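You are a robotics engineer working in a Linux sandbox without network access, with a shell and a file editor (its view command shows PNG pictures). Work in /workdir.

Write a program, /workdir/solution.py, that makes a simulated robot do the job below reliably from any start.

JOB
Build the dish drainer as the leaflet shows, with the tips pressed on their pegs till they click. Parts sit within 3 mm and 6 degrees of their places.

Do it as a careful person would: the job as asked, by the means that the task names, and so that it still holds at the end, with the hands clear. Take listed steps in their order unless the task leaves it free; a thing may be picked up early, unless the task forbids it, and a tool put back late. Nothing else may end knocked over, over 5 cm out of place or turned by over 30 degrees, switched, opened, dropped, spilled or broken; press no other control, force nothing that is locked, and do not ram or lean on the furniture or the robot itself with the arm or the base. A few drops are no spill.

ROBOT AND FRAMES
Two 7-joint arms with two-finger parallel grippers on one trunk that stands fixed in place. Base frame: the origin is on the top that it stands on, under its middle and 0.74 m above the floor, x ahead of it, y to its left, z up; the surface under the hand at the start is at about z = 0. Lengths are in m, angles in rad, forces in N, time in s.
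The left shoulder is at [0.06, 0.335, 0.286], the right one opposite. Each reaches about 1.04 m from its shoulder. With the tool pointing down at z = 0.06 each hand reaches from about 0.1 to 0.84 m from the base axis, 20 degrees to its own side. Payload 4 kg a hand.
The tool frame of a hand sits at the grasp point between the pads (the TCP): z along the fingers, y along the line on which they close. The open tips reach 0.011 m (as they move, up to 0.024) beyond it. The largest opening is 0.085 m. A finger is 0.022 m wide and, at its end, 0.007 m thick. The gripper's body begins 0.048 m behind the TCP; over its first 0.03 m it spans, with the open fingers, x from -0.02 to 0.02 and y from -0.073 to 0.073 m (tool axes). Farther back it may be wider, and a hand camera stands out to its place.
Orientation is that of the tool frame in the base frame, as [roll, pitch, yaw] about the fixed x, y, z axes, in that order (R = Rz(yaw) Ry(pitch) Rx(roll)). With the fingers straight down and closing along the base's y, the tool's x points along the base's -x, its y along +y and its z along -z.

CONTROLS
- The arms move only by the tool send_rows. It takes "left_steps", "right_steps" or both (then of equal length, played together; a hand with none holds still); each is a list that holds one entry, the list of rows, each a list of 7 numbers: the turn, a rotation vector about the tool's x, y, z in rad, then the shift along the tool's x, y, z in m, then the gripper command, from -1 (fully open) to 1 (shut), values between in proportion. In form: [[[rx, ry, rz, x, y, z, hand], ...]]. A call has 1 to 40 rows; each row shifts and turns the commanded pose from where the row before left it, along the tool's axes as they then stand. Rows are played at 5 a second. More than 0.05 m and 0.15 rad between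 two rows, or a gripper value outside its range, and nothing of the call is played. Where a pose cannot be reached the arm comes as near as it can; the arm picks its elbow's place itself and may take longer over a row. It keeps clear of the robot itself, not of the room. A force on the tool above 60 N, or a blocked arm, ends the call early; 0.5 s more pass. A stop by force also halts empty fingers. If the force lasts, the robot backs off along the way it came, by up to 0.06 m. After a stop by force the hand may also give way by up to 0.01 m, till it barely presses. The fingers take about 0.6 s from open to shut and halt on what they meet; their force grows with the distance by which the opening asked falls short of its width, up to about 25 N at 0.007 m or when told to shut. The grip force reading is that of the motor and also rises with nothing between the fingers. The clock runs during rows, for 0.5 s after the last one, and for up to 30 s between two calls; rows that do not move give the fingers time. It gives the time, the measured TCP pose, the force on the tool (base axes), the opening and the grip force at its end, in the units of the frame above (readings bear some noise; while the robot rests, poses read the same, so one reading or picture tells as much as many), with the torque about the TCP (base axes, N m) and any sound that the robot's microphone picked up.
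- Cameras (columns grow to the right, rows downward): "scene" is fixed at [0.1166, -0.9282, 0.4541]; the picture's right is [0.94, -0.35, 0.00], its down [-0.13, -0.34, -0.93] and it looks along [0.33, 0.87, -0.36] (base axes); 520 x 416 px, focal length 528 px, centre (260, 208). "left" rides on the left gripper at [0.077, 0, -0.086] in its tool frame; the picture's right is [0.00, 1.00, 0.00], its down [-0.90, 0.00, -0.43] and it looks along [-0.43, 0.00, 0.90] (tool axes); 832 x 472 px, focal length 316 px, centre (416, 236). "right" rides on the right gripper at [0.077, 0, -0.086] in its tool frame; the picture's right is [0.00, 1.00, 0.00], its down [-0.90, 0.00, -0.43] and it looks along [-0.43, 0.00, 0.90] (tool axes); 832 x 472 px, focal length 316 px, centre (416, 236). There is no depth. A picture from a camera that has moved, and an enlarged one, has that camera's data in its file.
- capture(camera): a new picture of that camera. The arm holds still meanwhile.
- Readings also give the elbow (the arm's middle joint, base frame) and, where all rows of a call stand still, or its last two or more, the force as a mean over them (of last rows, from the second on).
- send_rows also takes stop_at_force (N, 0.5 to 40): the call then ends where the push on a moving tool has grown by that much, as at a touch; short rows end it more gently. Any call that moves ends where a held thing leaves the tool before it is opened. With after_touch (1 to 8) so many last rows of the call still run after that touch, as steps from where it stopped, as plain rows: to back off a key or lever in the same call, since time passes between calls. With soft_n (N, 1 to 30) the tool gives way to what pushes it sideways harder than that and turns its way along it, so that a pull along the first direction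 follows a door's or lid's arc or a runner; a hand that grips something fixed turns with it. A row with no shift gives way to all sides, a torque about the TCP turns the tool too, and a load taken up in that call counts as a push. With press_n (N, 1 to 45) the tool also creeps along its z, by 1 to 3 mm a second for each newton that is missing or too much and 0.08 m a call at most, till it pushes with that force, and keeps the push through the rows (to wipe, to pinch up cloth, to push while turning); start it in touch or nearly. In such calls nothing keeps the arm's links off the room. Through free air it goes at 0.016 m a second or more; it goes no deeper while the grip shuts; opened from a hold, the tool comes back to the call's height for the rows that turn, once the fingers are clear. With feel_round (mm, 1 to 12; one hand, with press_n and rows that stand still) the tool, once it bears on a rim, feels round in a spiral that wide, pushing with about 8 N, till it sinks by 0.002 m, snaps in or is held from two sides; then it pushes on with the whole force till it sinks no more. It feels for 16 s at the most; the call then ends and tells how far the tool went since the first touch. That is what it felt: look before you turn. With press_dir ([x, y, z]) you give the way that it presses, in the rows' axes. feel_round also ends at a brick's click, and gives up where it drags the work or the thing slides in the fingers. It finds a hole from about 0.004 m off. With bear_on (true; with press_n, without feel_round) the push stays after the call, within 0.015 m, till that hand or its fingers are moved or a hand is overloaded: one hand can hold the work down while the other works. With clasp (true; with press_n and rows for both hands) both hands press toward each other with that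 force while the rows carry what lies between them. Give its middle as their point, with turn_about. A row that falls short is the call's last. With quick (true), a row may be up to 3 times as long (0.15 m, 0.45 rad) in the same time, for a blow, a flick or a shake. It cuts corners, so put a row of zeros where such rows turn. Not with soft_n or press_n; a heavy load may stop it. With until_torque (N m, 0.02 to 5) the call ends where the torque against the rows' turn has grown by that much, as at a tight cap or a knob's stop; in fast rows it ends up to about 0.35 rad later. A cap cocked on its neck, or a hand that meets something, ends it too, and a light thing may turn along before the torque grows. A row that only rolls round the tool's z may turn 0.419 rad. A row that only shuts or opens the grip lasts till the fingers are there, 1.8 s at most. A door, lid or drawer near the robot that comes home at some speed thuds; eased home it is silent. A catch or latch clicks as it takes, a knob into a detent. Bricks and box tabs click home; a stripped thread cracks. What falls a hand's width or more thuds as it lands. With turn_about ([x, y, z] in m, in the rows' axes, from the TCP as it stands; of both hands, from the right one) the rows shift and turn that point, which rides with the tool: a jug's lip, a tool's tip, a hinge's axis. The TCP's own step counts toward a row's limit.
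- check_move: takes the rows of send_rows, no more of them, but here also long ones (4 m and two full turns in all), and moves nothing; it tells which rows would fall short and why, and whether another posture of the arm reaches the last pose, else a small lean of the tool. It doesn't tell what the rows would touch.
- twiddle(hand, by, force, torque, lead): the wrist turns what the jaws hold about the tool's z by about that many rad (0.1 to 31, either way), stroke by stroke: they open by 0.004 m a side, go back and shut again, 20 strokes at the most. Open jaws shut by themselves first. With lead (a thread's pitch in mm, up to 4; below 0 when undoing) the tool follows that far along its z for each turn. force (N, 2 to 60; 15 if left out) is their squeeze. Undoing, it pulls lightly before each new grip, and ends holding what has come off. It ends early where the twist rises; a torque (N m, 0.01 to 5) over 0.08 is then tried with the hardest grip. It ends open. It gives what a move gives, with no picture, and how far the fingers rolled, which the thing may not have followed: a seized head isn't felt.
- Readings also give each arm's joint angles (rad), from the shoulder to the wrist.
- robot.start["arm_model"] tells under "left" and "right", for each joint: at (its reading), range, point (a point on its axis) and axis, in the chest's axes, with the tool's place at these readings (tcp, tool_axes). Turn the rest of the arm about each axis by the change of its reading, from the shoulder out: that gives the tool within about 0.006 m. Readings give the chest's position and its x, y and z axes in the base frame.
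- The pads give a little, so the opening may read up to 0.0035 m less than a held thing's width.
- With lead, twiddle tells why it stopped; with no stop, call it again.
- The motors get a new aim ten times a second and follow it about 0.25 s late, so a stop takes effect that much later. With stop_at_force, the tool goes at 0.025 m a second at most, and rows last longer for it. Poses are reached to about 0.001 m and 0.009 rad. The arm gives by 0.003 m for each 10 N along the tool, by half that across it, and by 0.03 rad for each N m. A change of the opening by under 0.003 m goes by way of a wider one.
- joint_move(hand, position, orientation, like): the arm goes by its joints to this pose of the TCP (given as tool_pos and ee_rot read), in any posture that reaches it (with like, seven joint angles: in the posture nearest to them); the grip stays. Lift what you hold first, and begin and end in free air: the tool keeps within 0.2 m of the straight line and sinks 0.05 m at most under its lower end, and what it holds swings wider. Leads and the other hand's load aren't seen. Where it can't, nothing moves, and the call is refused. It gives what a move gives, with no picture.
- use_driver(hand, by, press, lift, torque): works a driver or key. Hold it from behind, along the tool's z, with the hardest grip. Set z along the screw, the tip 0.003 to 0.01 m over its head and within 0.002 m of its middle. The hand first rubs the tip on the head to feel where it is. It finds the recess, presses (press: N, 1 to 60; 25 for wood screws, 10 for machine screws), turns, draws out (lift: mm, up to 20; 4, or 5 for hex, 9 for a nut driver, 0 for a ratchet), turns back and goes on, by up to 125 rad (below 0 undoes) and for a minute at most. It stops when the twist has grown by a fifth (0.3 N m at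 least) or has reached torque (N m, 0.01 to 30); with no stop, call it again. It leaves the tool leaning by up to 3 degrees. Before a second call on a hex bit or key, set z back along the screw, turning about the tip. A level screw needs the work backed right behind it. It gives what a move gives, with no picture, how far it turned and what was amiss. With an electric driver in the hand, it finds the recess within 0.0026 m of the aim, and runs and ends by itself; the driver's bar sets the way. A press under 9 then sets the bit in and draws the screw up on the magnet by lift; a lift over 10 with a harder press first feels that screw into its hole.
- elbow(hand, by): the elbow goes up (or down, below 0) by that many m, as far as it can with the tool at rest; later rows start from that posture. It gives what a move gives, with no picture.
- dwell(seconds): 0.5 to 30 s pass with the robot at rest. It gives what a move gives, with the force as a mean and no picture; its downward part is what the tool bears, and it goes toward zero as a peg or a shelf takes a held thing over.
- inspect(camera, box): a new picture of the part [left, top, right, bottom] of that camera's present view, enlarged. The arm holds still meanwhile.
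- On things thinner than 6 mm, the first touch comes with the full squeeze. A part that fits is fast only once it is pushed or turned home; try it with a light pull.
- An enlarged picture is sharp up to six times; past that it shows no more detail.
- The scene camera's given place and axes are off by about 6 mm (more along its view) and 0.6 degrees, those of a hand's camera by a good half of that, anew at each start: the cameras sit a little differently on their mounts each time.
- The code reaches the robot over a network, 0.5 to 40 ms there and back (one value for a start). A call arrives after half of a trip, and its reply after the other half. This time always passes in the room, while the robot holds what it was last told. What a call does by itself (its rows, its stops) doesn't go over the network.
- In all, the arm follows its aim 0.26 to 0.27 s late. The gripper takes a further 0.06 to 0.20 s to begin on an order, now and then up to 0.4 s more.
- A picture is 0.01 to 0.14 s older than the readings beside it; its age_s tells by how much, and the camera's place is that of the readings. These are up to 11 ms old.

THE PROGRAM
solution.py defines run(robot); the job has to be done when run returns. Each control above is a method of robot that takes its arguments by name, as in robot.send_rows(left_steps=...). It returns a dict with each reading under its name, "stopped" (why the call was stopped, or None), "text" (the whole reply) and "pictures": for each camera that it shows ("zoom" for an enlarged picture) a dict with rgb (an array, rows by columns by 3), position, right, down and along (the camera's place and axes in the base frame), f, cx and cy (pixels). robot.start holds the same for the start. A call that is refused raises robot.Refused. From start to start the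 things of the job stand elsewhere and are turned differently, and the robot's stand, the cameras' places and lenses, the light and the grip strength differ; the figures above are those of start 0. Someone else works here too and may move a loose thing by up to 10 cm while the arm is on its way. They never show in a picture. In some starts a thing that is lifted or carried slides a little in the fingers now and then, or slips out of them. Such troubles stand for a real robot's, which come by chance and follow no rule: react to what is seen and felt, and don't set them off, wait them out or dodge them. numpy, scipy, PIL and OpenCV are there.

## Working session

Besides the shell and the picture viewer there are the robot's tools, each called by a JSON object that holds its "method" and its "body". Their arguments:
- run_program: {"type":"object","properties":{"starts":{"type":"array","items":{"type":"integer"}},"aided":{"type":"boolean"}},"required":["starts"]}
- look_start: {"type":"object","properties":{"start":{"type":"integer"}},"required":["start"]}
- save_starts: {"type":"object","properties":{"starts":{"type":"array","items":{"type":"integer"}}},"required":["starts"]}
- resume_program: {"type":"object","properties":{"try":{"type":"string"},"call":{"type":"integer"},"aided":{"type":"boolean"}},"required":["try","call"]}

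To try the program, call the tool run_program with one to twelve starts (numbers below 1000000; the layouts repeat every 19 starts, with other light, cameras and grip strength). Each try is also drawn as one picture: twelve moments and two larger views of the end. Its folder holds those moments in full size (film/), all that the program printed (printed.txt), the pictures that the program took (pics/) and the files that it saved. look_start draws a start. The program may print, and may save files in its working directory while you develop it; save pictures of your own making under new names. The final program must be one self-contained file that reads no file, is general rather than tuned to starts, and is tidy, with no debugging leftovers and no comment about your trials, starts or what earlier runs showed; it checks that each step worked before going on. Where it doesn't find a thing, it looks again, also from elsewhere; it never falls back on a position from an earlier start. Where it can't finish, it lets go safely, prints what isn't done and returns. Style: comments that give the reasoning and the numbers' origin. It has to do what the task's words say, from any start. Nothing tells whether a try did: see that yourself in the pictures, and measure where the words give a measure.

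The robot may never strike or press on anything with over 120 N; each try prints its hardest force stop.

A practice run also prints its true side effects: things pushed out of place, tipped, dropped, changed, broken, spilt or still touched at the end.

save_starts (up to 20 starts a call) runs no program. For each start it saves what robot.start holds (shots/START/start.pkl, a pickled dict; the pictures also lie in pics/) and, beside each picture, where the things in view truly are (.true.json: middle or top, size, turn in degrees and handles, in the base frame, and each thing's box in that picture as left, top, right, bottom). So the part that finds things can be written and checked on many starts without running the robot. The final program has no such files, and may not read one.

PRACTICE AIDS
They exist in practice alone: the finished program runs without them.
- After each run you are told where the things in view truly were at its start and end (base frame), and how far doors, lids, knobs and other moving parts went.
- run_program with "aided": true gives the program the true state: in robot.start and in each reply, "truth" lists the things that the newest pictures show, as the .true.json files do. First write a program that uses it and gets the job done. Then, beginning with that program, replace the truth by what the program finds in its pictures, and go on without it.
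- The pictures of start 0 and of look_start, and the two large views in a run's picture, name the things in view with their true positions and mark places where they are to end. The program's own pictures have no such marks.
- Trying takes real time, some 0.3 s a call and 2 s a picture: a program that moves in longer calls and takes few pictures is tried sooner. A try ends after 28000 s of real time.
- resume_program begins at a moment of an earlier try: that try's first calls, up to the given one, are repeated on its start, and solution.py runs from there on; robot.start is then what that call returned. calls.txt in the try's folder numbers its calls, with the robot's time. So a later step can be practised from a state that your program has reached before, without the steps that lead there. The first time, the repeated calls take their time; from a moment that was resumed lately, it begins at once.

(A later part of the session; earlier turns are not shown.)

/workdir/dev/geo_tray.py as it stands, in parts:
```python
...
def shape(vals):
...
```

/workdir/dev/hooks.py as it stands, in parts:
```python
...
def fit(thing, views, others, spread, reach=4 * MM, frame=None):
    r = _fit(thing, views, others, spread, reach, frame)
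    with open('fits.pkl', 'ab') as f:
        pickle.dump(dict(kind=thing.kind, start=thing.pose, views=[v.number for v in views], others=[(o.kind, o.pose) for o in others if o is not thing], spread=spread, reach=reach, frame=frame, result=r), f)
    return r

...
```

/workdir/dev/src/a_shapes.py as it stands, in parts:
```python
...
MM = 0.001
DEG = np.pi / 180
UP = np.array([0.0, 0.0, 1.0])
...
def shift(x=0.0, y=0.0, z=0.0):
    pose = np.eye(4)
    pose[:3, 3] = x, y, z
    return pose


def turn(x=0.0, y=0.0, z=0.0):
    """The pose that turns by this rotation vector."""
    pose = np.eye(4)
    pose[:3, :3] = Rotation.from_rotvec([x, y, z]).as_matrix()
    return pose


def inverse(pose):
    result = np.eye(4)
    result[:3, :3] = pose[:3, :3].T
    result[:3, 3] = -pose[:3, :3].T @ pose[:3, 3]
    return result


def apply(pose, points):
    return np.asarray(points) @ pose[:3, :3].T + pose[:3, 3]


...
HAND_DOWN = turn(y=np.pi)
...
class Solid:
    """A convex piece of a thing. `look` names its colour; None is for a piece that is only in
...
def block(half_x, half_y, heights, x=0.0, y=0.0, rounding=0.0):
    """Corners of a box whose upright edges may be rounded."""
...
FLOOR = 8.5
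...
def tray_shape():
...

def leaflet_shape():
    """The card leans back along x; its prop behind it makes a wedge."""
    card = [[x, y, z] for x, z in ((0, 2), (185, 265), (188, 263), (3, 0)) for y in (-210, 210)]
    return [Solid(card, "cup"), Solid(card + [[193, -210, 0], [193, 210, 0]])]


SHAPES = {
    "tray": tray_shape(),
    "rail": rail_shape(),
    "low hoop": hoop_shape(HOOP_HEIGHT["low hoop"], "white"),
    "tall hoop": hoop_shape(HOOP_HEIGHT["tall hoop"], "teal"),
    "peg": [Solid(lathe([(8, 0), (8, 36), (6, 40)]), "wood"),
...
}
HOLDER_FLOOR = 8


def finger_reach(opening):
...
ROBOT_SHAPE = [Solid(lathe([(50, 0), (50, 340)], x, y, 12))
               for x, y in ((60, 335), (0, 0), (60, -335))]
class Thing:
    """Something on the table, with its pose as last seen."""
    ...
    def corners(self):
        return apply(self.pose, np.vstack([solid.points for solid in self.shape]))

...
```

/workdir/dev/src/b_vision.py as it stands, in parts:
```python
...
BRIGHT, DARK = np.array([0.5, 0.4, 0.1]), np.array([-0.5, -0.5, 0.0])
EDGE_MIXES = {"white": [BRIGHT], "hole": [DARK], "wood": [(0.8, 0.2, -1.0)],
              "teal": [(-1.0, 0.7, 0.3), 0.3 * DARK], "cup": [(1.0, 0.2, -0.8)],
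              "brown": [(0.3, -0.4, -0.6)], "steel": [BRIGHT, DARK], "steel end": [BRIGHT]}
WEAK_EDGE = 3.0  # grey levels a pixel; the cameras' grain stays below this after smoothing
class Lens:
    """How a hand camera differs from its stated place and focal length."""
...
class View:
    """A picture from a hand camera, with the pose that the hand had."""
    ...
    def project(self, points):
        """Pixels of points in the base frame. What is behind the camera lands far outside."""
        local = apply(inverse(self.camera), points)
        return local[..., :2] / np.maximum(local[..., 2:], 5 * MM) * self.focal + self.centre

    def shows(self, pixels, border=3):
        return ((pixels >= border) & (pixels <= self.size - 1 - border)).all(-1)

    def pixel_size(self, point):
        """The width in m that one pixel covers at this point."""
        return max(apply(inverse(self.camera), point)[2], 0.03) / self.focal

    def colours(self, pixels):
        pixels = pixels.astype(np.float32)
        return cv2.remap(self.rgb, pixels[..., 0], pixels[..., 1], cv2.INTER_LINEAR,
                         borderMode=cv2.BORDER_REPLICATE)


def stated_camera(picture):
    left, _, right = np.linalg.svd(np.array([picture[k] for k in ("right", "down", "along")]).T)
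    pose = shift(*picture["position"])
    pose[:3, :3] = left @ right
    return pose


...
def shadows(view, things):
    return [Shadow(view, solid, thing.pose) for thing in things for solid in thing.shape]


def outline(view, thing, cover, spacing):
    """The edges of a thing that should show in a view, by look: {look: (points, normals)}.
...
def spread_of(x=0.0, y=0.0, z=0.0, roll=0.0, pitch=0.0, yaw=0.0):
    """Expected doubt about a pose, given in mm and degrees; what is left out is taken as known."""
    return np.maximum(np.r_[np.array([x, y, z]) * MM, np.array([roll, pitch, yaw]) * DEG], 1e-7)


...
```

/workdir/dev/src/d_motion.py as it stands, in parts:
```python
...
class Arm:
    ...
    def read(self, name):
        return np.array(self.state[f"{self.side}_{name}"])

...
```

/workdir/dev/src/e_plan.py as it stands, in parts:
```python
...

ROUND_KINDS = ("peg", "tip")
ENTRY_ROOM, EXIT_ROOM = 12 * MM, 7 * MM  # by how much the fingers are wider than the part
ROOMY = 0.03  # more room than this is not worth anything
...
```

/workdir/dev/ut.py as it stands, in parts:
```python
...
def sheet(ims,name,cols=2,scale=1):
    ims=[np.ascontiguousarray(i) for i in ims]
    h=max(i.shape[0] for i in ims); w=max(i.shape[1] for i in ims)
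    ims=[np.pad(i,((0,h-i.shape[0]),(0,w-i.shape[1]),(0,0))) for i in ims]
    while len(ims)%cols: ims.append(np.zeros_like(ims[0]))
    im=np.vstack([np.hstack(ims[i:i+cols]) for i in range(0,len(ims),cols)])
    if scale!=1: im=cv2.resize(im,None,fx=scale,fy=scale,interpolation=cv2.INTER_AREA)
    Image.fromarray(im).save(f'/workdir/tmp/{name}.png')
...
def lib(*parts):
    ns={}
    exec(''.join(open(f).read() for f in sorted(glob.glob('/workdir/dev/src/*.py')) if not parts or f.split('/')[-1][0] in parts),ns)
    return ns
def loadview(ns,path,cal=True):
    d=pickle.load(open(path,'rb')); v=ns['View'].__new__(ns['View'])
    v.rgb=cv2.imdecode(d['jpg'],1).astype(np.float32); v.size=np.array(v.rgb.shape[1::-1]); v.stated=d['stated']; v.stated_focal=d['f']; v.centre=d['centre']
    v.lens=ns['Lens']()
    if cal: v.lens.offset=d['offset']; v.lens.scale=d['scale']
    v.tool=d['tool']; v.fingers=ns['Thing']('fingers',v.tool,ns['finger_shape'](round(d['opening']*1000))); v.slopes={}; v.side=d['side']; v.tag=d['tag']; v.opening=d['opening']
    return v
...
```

View /workdir/tmp/surv.png

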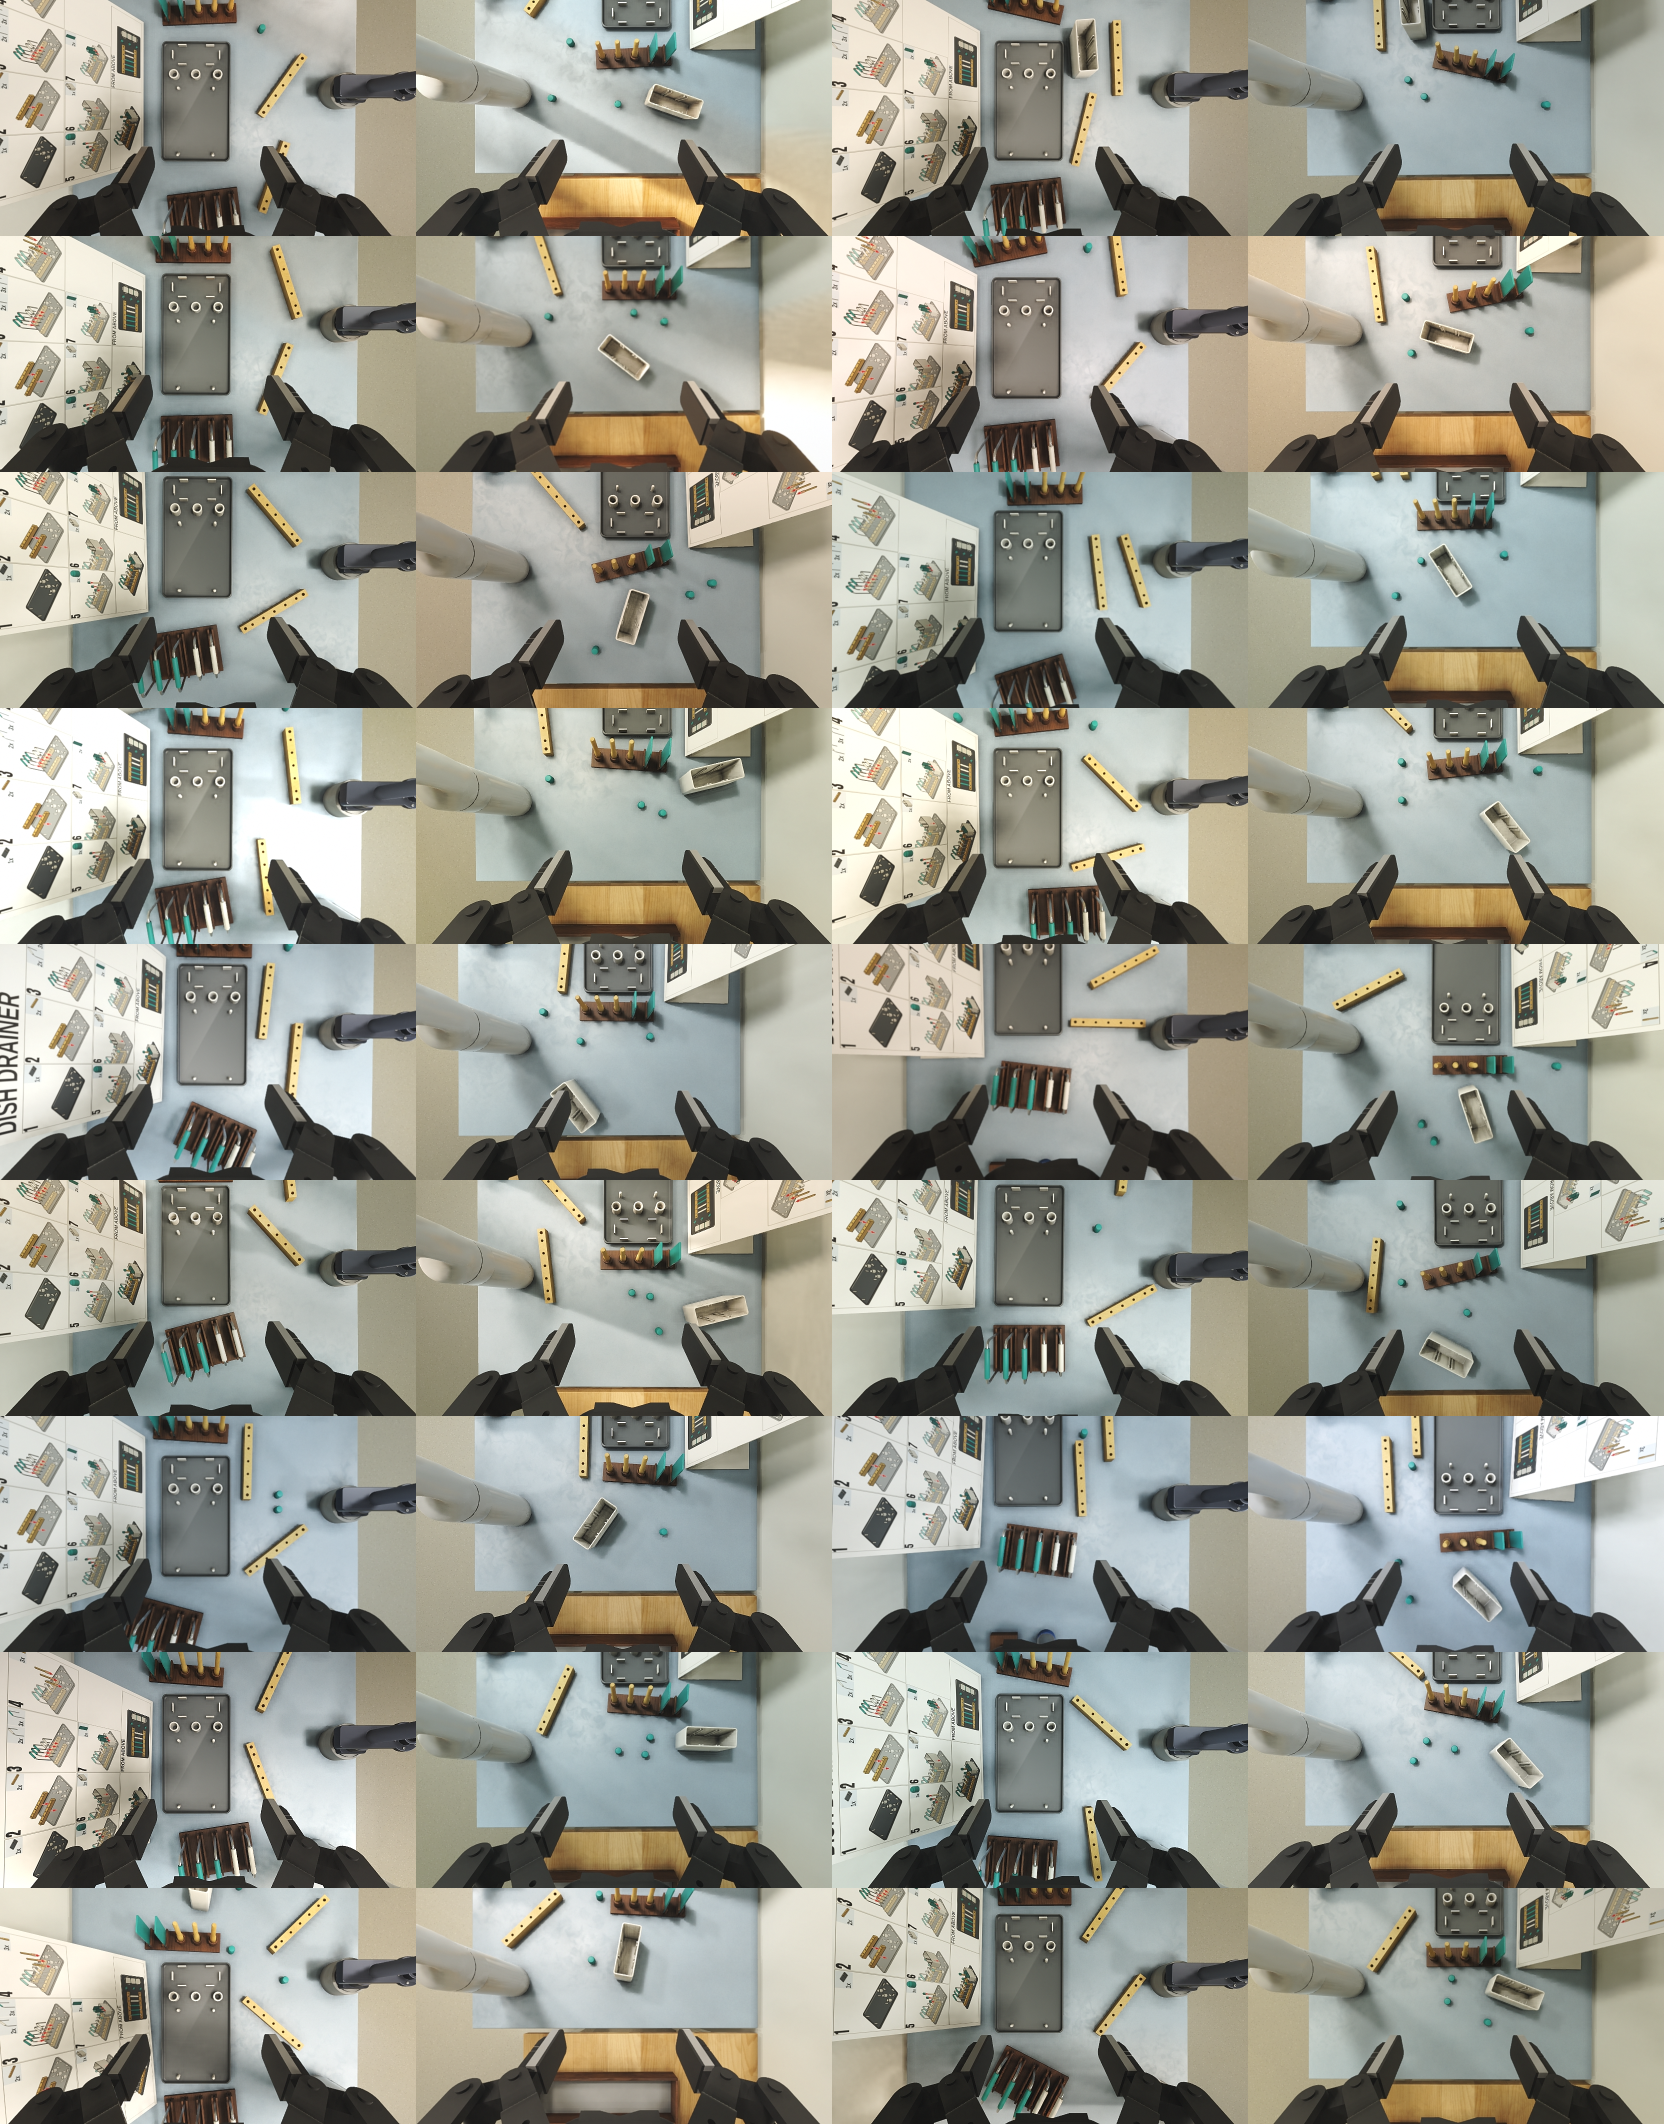

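```bash
cd /workdir/dev; cat > src/c_find.py <<'P'
# ---------------------------------------------------------------------------------------------
# Finding things
# ---------------------------------------------------------------------------------------------

BEARINGS, SLANTS, SLANT_STEP = 16, 6, 12 * DEG  # the directions from which outlines are kept
OUTLINE_POINTS = 40
EDGE_WAYS = 16
LOOKS = [look for look in EDGE_MIXES if not look.startswith("steel")]  # bare wire is too faint
UNSEEN = 255


def resting_poses(kind):
    """The ways in which a thing can rest on a level face, the upright one first."""
    over = {"rail": [(90, 0)], "tip": [(90, 0), (180, 0)], "cup": [(90, 0), (180, 0), (0, 90)]}
    poses = [turn(x * DEG, y * DEG) for x, y in [(0, 0)] + over.get(kind, [(90, 0)])]
    ends = [Thing(kind, pose).corners() for pose in poses]
    return [shift(*-(c.min(0) + c.max(0))[:2] / 2, -c[:, 2].min()) @ pose
            for c, pose in zip(ends, poses)]


@functools.lru_cache(maxsize=None)
def outlines_of(kind, rest):
    """A resting thing's outline from every direction: its points, their outward normals and
    their looks, each indexed by direction and point."""
    thing = Thing(kind, resting_poses(kind)[rest])
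    middle = thing.middle()
    focal = 60 / np.linalg.norm(thing.corners() - middle, axis=1).max()
    table = []
    for slant, bearing in itertools.product(range(SLANTS), range(BEARINGS)):
        eye = (shift(*middle) @ turn(z=2 * np.pi * bearing / BEARINGS) @ turn(y=slant * SLANT_STEP)
               @ shift(z=0.6) @ HAND_DOWN)
        picture = dict(zip(("right", "down", "along", "position"), eye[:3].T),
                       rgb=np.zeros((200, 200, 3)), f=0.6 * focal, cx=100, cy=100)
        found = outline(View(picture, Lens(), eye, 0), thing, [], 2)
        rows = np.vstack([np.c_[points, normals @ eye[:3, :2].T, [LOOKS.index(look)] * len(points)]
                          for look, (points, normals) in found.items() if look in LOOKS])
        table.append(rows[np.linspace(0, len(rows) - 1, OUTLINE_POINTS).astype(int)])
    table = np.array(table, np.float32)
    return table[..., :3], table[..., 3:6], table[..., 6].astype(int)


def edge_maps(view, looks, slack, cover):
    """For each look and each way that an edge can face: how clear (0 to 100) such an edge is
    within `slack` pixels, at half the picture's size. What `cover` hides is UNSEEN."""
    width, height = view.size // 2
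    maps = np.zeros((len(LOOKS), EDGE_WAYS, height, width), np.uint8)
    patch = np.ones((2 * slack + 1, 2 * slack + 1), np.uint8)
    for look in looks:
        mix = cv2.GaussianBlur(view.rgb @ np.float32(EDGE_MIXES[LOOKS[look]][0]), (0, 0), 0.9)
        slope, way = cv2.cartToPolar(*[cv2.Sobel(mix, -1, *axis, scale=-1 / 8)
                                       for axis in ((1, 0), (0, 1))])
        clear = (100 * np.clip(slope / WEAK_EDGE - 0.6, 0, 2) / 2).astype(np.uint8)
        way *= EDGE_WAYS / (2 * np.pi)
        for k in range(EDGE_WAYS):
            facing = np.abs((way - k + EDGE_WAYS / 2) % EDGE_WAYS - EDGE_WAYS / 2) < 0.9
            maps[look, k] = cv2.dilate(clear * facing, patch)[:2 * height:2, :2 * width:2]
    hidden = np.zeros((height, width), np.uint8)
    for shadow in shadows(view, cover + [view.fingers]):
        cv2.fillConvexPoly(hidden, (shadow.pixels / 2).clip(-2e4, 2e4).astype(np.int32), 1)
    hidden = cv2.dilate(hidden, np.ones((3, 3), np.uint8))
    hidden[[0, -1]] = hidden[:, [0, -1]] = 1
    maps[:, :, hidden > 0] = UNSEEN
    return maps


def likely_poses(kind, rest, views, cover, area, floor=0.0):
    """Tries a resting thing at all places and turns in an area (two corners) of a level face.
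    Yields the poses at which its outline finds the most edges, the best first."""
    points, normals, looks = outlines_of(kind, rest)
    radius = np.hypot(points[..., 0], points[..., 1]).max()
    step = np.clip(radius / 16, 4 * MM, 12 * MM)
    count = 1 if kind in ROUND_KINDS and radius < 0.015 else int(np.ceil(radius / step / 2)) * 8
    yaws = np.arange(count) * 2 * np.pi / count
    grid = np.mgrid[area[0][0]:area[1][0]:step, area[0][1]:area[1][1]:step]
    places = np.c_[grid.reshape(2, -1).T, np.full(grid[0].size, floor)]
    middles = places + points[..., 2].mean() * UP
    clear, seen = np.zeros((2, len(yaws), len(places)), np.float32)
    for view in views:
        inside = np.flatnonzero(view.shows(view.project(middles), -40))
        if not len(inside):
            continue
        camera = view.camera
        slack = round(0.8 * step / view.pixel_size(middles[inside].mean(0)))
        maps = edge_maps(view, np.unique(looks), max(slack, 2), cover)
        rays = camera[:3, 3] - middles[inside]
        slants = np.arctan2(np.hypot(rays[:, 0], rays[:, 1]), rays[:, 2]) / SLANT_STEP
        slants = slants.round().clip(0, SLANTS - 1).astype(int)
        origins = apply(inverse(camera), places[inside]).astype(np.float32)
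        for k, yaw in enumerate(yaws):
            bearings = (np.arctan2(rays[:, 1], rays[:, 0]) - yaw) * BEARINGS / (2 * np.pi)
            which = slants * BEARINGS + bearings.round().astype(int) % BEARINGS
            to_camera = (turn(z=-yaw) @ camera)[:3, :3].astype(np.float32)
            facing = normals @ to_camera
            ways = np.arctan2(facing[..., 1], facing[..., 0]) * EDGE_WAYS / (2 * np.pi)
            x, y, z = [(points @ to_camera[:, axis])[which] + origins[:, axis, None]
                       for axis in range(3)]
            scale = np.float32(view.focal / 2) / np.maximum(z, 0.01)
            column, row = [(along * scale + np.float32(centre / 2 + 0.5)).clip(0, size - 1).astype(np.int32)
                           for along, centre, size in zip((x, y), view.centre, view.size // 2)]
            layer = (looks * EDGE_WAYS + ways.round().astype(int) % EDGE_WAYS).astype(np.int32)
            values = maps.ravel()[(layer[which] * maps.shape[2] + row) * maps.shape[3] + column]
            unseen = (values == UNSEEN).sum(1)
            clear[k, inside] += values.sum(1) - UNSEEN * unseen
            seen[k, inside] += OUTLINE_POINTS - unseen
    # Half an outline's worth of doubt keeps a pose that is nearly all hidden from winning.
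    scores = (clear / 100 / (seen + OUTLINE_POINTS / 2)).reshape(len(yaws), *grid[0].shape)
    peaks = np.flatnonzero(scores == maximum_filter(scores, (3, 5, 5), mode="wrap"))
    for peak in peaks[np.argsort(-scores.ravel()[peaks])]:
        k, place = divmod(peak, len(places))
        yield scores.ravel()[peak], shift(*places[place]) @ turn(z=yaws[k]) @ resting_poses(kind)[rest]
P
python - <<'P'
import re
s=open('src/a_shapes.py').read()
s=s.replace('''    "tray": tray_shape(),
''','''    "tray": tray_shape(),
    # The rounded rim is no help in measuring the tray, but it is in finding it.
    "tray and rim": tray_shape() + [Solid(block(175, 100, (0, FLOOR), rounding=14), "dark")],
''')
s=s.replace('HOLDER_FLOOR = 8\n','HOLDER_FLOOR = 8\nROUND_KINDS = ("peg", "tip")\n')
open('src/a_shapes.py','w').write(s)
s=open('src/e_plan.py').read()
s=s.replace('ROUND_KINDS = ("peg", "tip")\n','')
open('src/e_plan.py','w').write(s)
s=open('src/b_vision.py').read()
s=s.replace('"hole": [DARK], ','"hole": [DARK], "dark": [DARK], ')
open('src/b_vision.py','w').write(s)
P
cat > ../tmp/t4.py <<'P'
import sys,time; sys.path.insert(0,'/workdir/dev')
from ut import *
ns=lib(); globals().update(ns)
np.set_printoptions(suppress=True,precision=1,linewidth=200)
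def pp(pose): return np.r_[pose[:3,3]*1000, Rotation.from_matrix(pose[:3,:3]).as_euler('xyz')/DEG]
def survey(s):
    vs=[loadview(ns,glob.glob(f'/workdir/runs/01[34]_start{s}/v00{k}.pkl')[0]) for k in range(1,7)]
    for v in vs: v.lens=vs[0 if v.side=='left' else 3].lens
    return vs
def truth(s):
    import json
    T={}
    for f in glob.glob(f'/workdir/shots/{s%19}/pics/*.true.json'):
        for t in json.load(open(f))['things']: T[(t['name'],tuple(t['centre']))]=t
    return list(T.values())
AREA=((0.05,-0.75),(0.76,0.55))
if __name__=='__main__':
  for s in map(int,sys.argv[1:]):
    vs=survey(s); cover=[Thing('robot',np.eye(4),ROBOT_SHAPE)]
    for kind,floor in (('tray and rim',0),('leaflet',0)):
        t0=time.time()
        c=list(itertools.islice(likely_poses(kind,0,vs,cover,AREA,floor),4))
        print(s,kind,round(time.time()-t0,1),[(round(float(a),2),pp(b)[[0,1,5]].round().tolist()) for a,b in c])
        cover.append(Thing(kind,c[0][1]))
P
python ../tmp/t4.py 19 24 25 28 31 35
```

```text
19 tray and rim 5.3 [(0.84, [422.0, 30.0, -90.0]), (0.63, [674.0, 6.0, 90.0]), (0.63, [674.0, 42.0, 90.0]), (0.62, [626.0, 18.0, 70.0])]
19 leaflet 2.6 [(0.61, [808.0, -16.0, 122.0]), (0.61, [742.0, 70.0, 135.0]), (0.59, [779.0, -36.0, 126.0]), (0.57, [245.0, -737.0, 99.0])]
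24 tray and rim 3.2 [(0.84, [422.0, 30.0, -90.0]), (0.63, [746.0, 66.0, 75.0]), (0.63, [674.0, 138.0, 85.0]), (0.61, [422.0, -246.0, 90.0])]
24 leaflet 2.2 [(0.66, [566.0, 114.0, 0.0]), (0.59, [808.0, 160.0, -121.0]), (0.58, [737.0, 65.0, 130.0]), (0.58, [624.0, 52.0, 148.0])]
25 tray and rim 3.2 [(0.85, [410.0, 30.0, -90.0]), (0.65, [650.0, 18.0, 95.0]), (0.64, [614.0, 30.0, -90.0]), (0.62, [614.0, 30.0, 90.0])]
25 leaflet 2.4 [(0.6, [767.0, -36.0, 126.0]), (0.59, [756.0, -16.0, -148.0]), (0.57, [743.0, -12.0, -126.0]), (0.57, [790.0, -20.0, 117.0])]
28 tray and rim 3.6 [(0.86, [410.0, -174.0, -90.0]), (0.62, [614.0, -246.0, 90.0]), (0.62, [602.0, -186.0, 85.0]), (0.59, [746.0, -186.0, 95.0])]
28 leaflet 2.2 [(0.67, [554.0, -138.0, 0.0]), (0.58, [743.0, -96.0, -126.0]), (0.58, [721.0, -340.0, 104.0]), (0.56, [619.0, -211.0, 158.0])]
31 tray and rim 3.1 [(0.84, [410.0, 30.0, -90.0]), (0.63, [662.0, 234.0, -90.0]), (0.63, [662.0, -6.0, 95.0]), (0.62, [422.0, -150.0, 175.0])]
31 leaflet 2.2 [(0.64, [650.0, 70.0, 176.0]), (0.6, [651.0, 138.0, 180.0]), (0.59, [651.0, 18.0, 180.0]), (0.59, [650.0, -38.0, 176.0])]
35 tray and rim 3.5 [(0.87, [410.0, 126.0, -90.0]), (0.67, [614.0, 126.0, 85.0]), (0.67, [734.0, 210.0, 95.0]), (0.66, [650.0, 198.0, 95.0])]
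35 leaflet 2.1 [(0.63, [638.0, 186.0, 180.0]), (0.63, [554.0, 154.0, 5.0]), (0.62, [631.0, 89.0, 158.0]), (0.62, [607.0, 41.0, 158.0])]
```

```bash
cd /workdir/dev; cat > ../tmp/t5.py <<'P'
exec(open('/workdir/tmp/t4.py').read().split("if __name__")[0])
ims=[]
for s in (29,24):
    vs=survey(s); print([t for t in truth(s) if 'leaf' in t['name']])
    L=Thing('leaflet',shift(0.5605,-0.061)@turn(z=1*DEG)) if s==29 else Thing('leaflet',shift(0.566,0.114))
    r=fit(L,vs,[],spread_of(20,20,0,yaw=5),reach=0.015); print(pp(r[0]),r[1:]); L.pose=r[0]
    for v in (vs[2],vs[5]):
        a,b=np.mgrid[350:-30:-1,240:-240:-1].astype(float)
        d=np.array([185,263])/np.hypot(185,263)
        P=np.stack([a*d[0],b,2+a*d[1]],-1)*MM
        ims.append(v.colours(v.project(apply(L.pose,P))).astype(np.uint8))
sheet(ims,'leaf',2,1.5)
P
python ../tmp/t5.py
```

```text
[]
[565.6 -60.1   0.   -0.   -0.    1.1] (np.float64(0.28365776618383637), np.float64(2.930015528090752))
[]
[566.7 114.7   0.   -0.   -0.   -1.4] (np.float64(0.5439616195718207), np.float64(2.5983504553703134))
```

View /workdir/tmp/leaf.png

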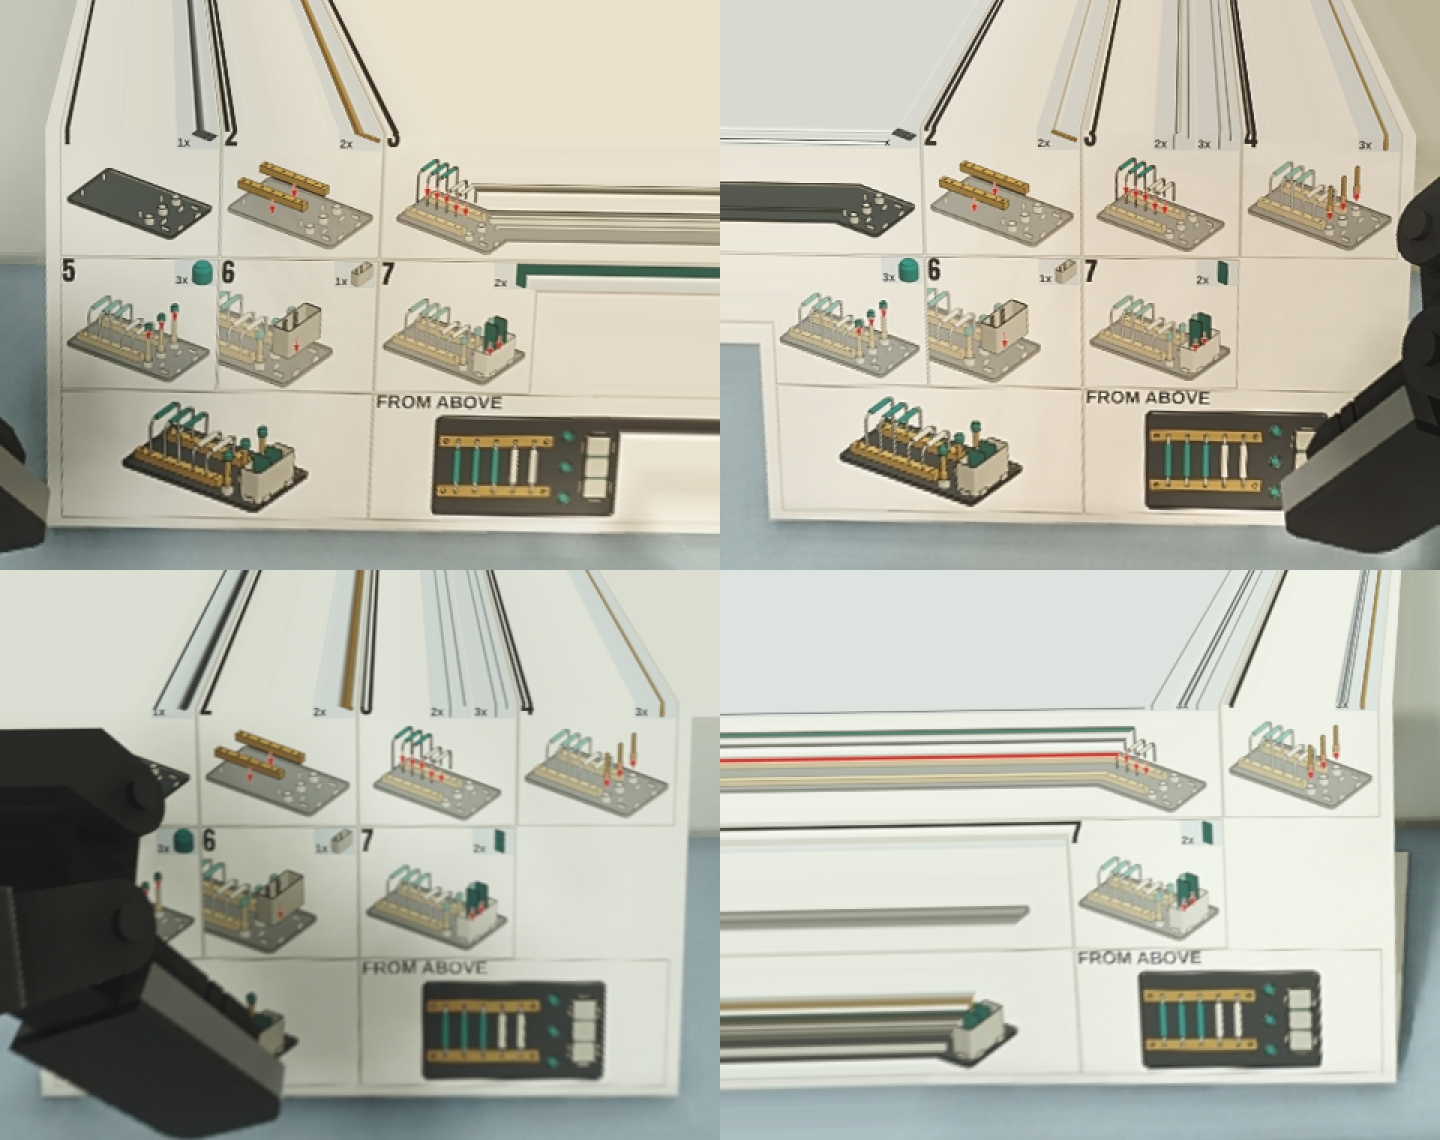

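```bash
cd /workdir/dev; python - <<'P'
s=open('src/a_shapes.py').read()
a=s.index('def leaflet_shape'); b=s.index('SHAPES = {')
s=s[:a]+'''def leaflet_shape():
    """The card leans back along x and makes a wedge with its prop. Its white edge can be faint,
    so it is known by the dark picture of the drainer from above."""
    wedge = [[x, y, z] for x, z in ((-2, 0), (183, 267), (197, 0)) for y in (-218, 218)]
    slope = np.array([185, 0, 263]) / np.hypot(185, 263)
    picture = [up * slope + [0, y, 2] for up in (11, 75) for y in (-42, -162)]
    return [Solid(wedge), Solid(picture, "hole")]


'''+s[b:]
open('src/a_shapes.py','w').write(s)
s=open('src/c_find.py').read()
s=s.replace('''    ends = [Thing(kind, pose).corners() for pose in poses]
    return [shift(*-(c.min(0) + c.max(0))[:2] / 2, -c[:, 2].min()) @ pose
            for c, pose in zip(ends, poses)]
''','''    visible = [solid for solid in SHAPES[kind] if solid.look]
    return [shift(*-Thing(kind, pose, visible).middle()[:2], -Thing(kind, pose).corners()[:, 2].min())
            @ pose for pose in poses]
''')
s=s.replace('''def resting_poses(kind):
    """The ways in which a thing can rest on a level face, the upright one first."""''','''@functools.lru_cache(maxsize=None)
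def resting_poses(kind):
    """The ways in which a thing can rest on a level face, the upright one first, each with the
    middle of what shows of it over the origin."""''')
s=s.replace('''    thing = Thing(kind, resting_poses(kind)[rest])
''','''    thing = Thing(kind, resting_poses(kind)[rest], [solid for solid in SHAPES[kind] if solid.look])
''')
open('src/c_find.py','w').write(s)
P
python ../tmp/t4.py 19 24 25 28 31 35 | grep leaf
```

```text
19 leaflet 14.6 [(0.84, [573.0, 12.0, 0.0]), (0.74, [287.0, 449.0, 6.0]), (0.72, [671.0, 36.0, 180.0]), (0.71, [335.0, 461.0, 6.0])]
24 leaflet 17.7 [(0.82, [569.0, 112.0, 0.0]), (0.74, [101.0, 88.0, 17.0]), (0.74, [97.0, 104.0, 17.0]), (0.72, [300.0, -591.0, 90.0])]
25 leaflet 16.3 [(0.76, [139.0, -15.0, 6.0]), (0.75, [554.0, 227.0, -169.0]), (0.74, [135.0, 9.0, 6.0]), (0.73, [314.0, 397.0, 11.0])]
28 leaflet 16.6 [(0.74, [549.0, -144.0, 0.0]), (0.7, [315.0, 262.0, -6.0]), (0.67, [643.0, -308.0, 180.0]), (0.67, [353.0, 264.0, 0.0])]
31 leaflet 14.8 [(0.82, [561.0, 4.0, 0.0]), (0.72, [300.0, -587.0, 90.0]), (0.72, [276.0, -587.0, 90.0]), (0.72, [280.0, -587.0, 90.0])]
35 leaflet 14.6 [(0.74, [426.0, 295.0, -169.0]), (0.73, [347.0, 493.0, 6.0]), (0.72, [295.0, 489.0, 6.0]), (0.71, [547.0, 153.0, 6.0])]
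```

```bash
cd /workdir/dev; cat > ../tmp/t6.py <<'P'
exec(open('/workdir/tmp/t4.py').read().split("if __name__")[0])
ims=[]
for s in (19,21,25,28,32,35):
    vs=survey(s)
    for v in (vs[2],vs[3]):
        rgb=cv2.GaussianBlur(v.rgb,(0,0),0.8)+8
        g=np.mgrid[0.1:0.55:0.02,-0.55:0.4:0.02].reshape(2,-1).T; px=v.project(np.c_[g,np.zeros(len(g))]); px=px[v.shows(px)&(px[:,1]<290)]
        tab=np.median(v.colours(px[None])[0],0)+8
        L=np.log(rgb/tab)
        teal=L[...,1]-L[...,0]; warm=L[...,0]-L[...,2]; br=L.mean(2)
        print(s,tab)
        f=lambda x:np.repeat(np.clip(x*255,0,255).astype(np.uint8)[...,None],3,2)
        ims+=[v.rgb.astype(np.uint8),f(teal/0.8),f(warm/1.0),f(0.66+br/1.5)]
sheet(ims,'col',4,0.5)
P
python ../tmp/t6.py
```

```text
19 [164.5 171.  162.8]
19 [192.1 199.7 195.5]
21 [160.4 162.3 141. ]
21 [176.1 179.5 170.7]
25 [183.6 198.5 193.1]
25 [185.3 196.  187.5]
28 [170.2 174.5 155.8]
28 [151.1 163.8 161. ]
32 [142.8 160.8 160.7]
32 [161.7 174.6 176.9]
35 [198.1 207.7 201.6]
35 [199.  207.8 208.9]
```

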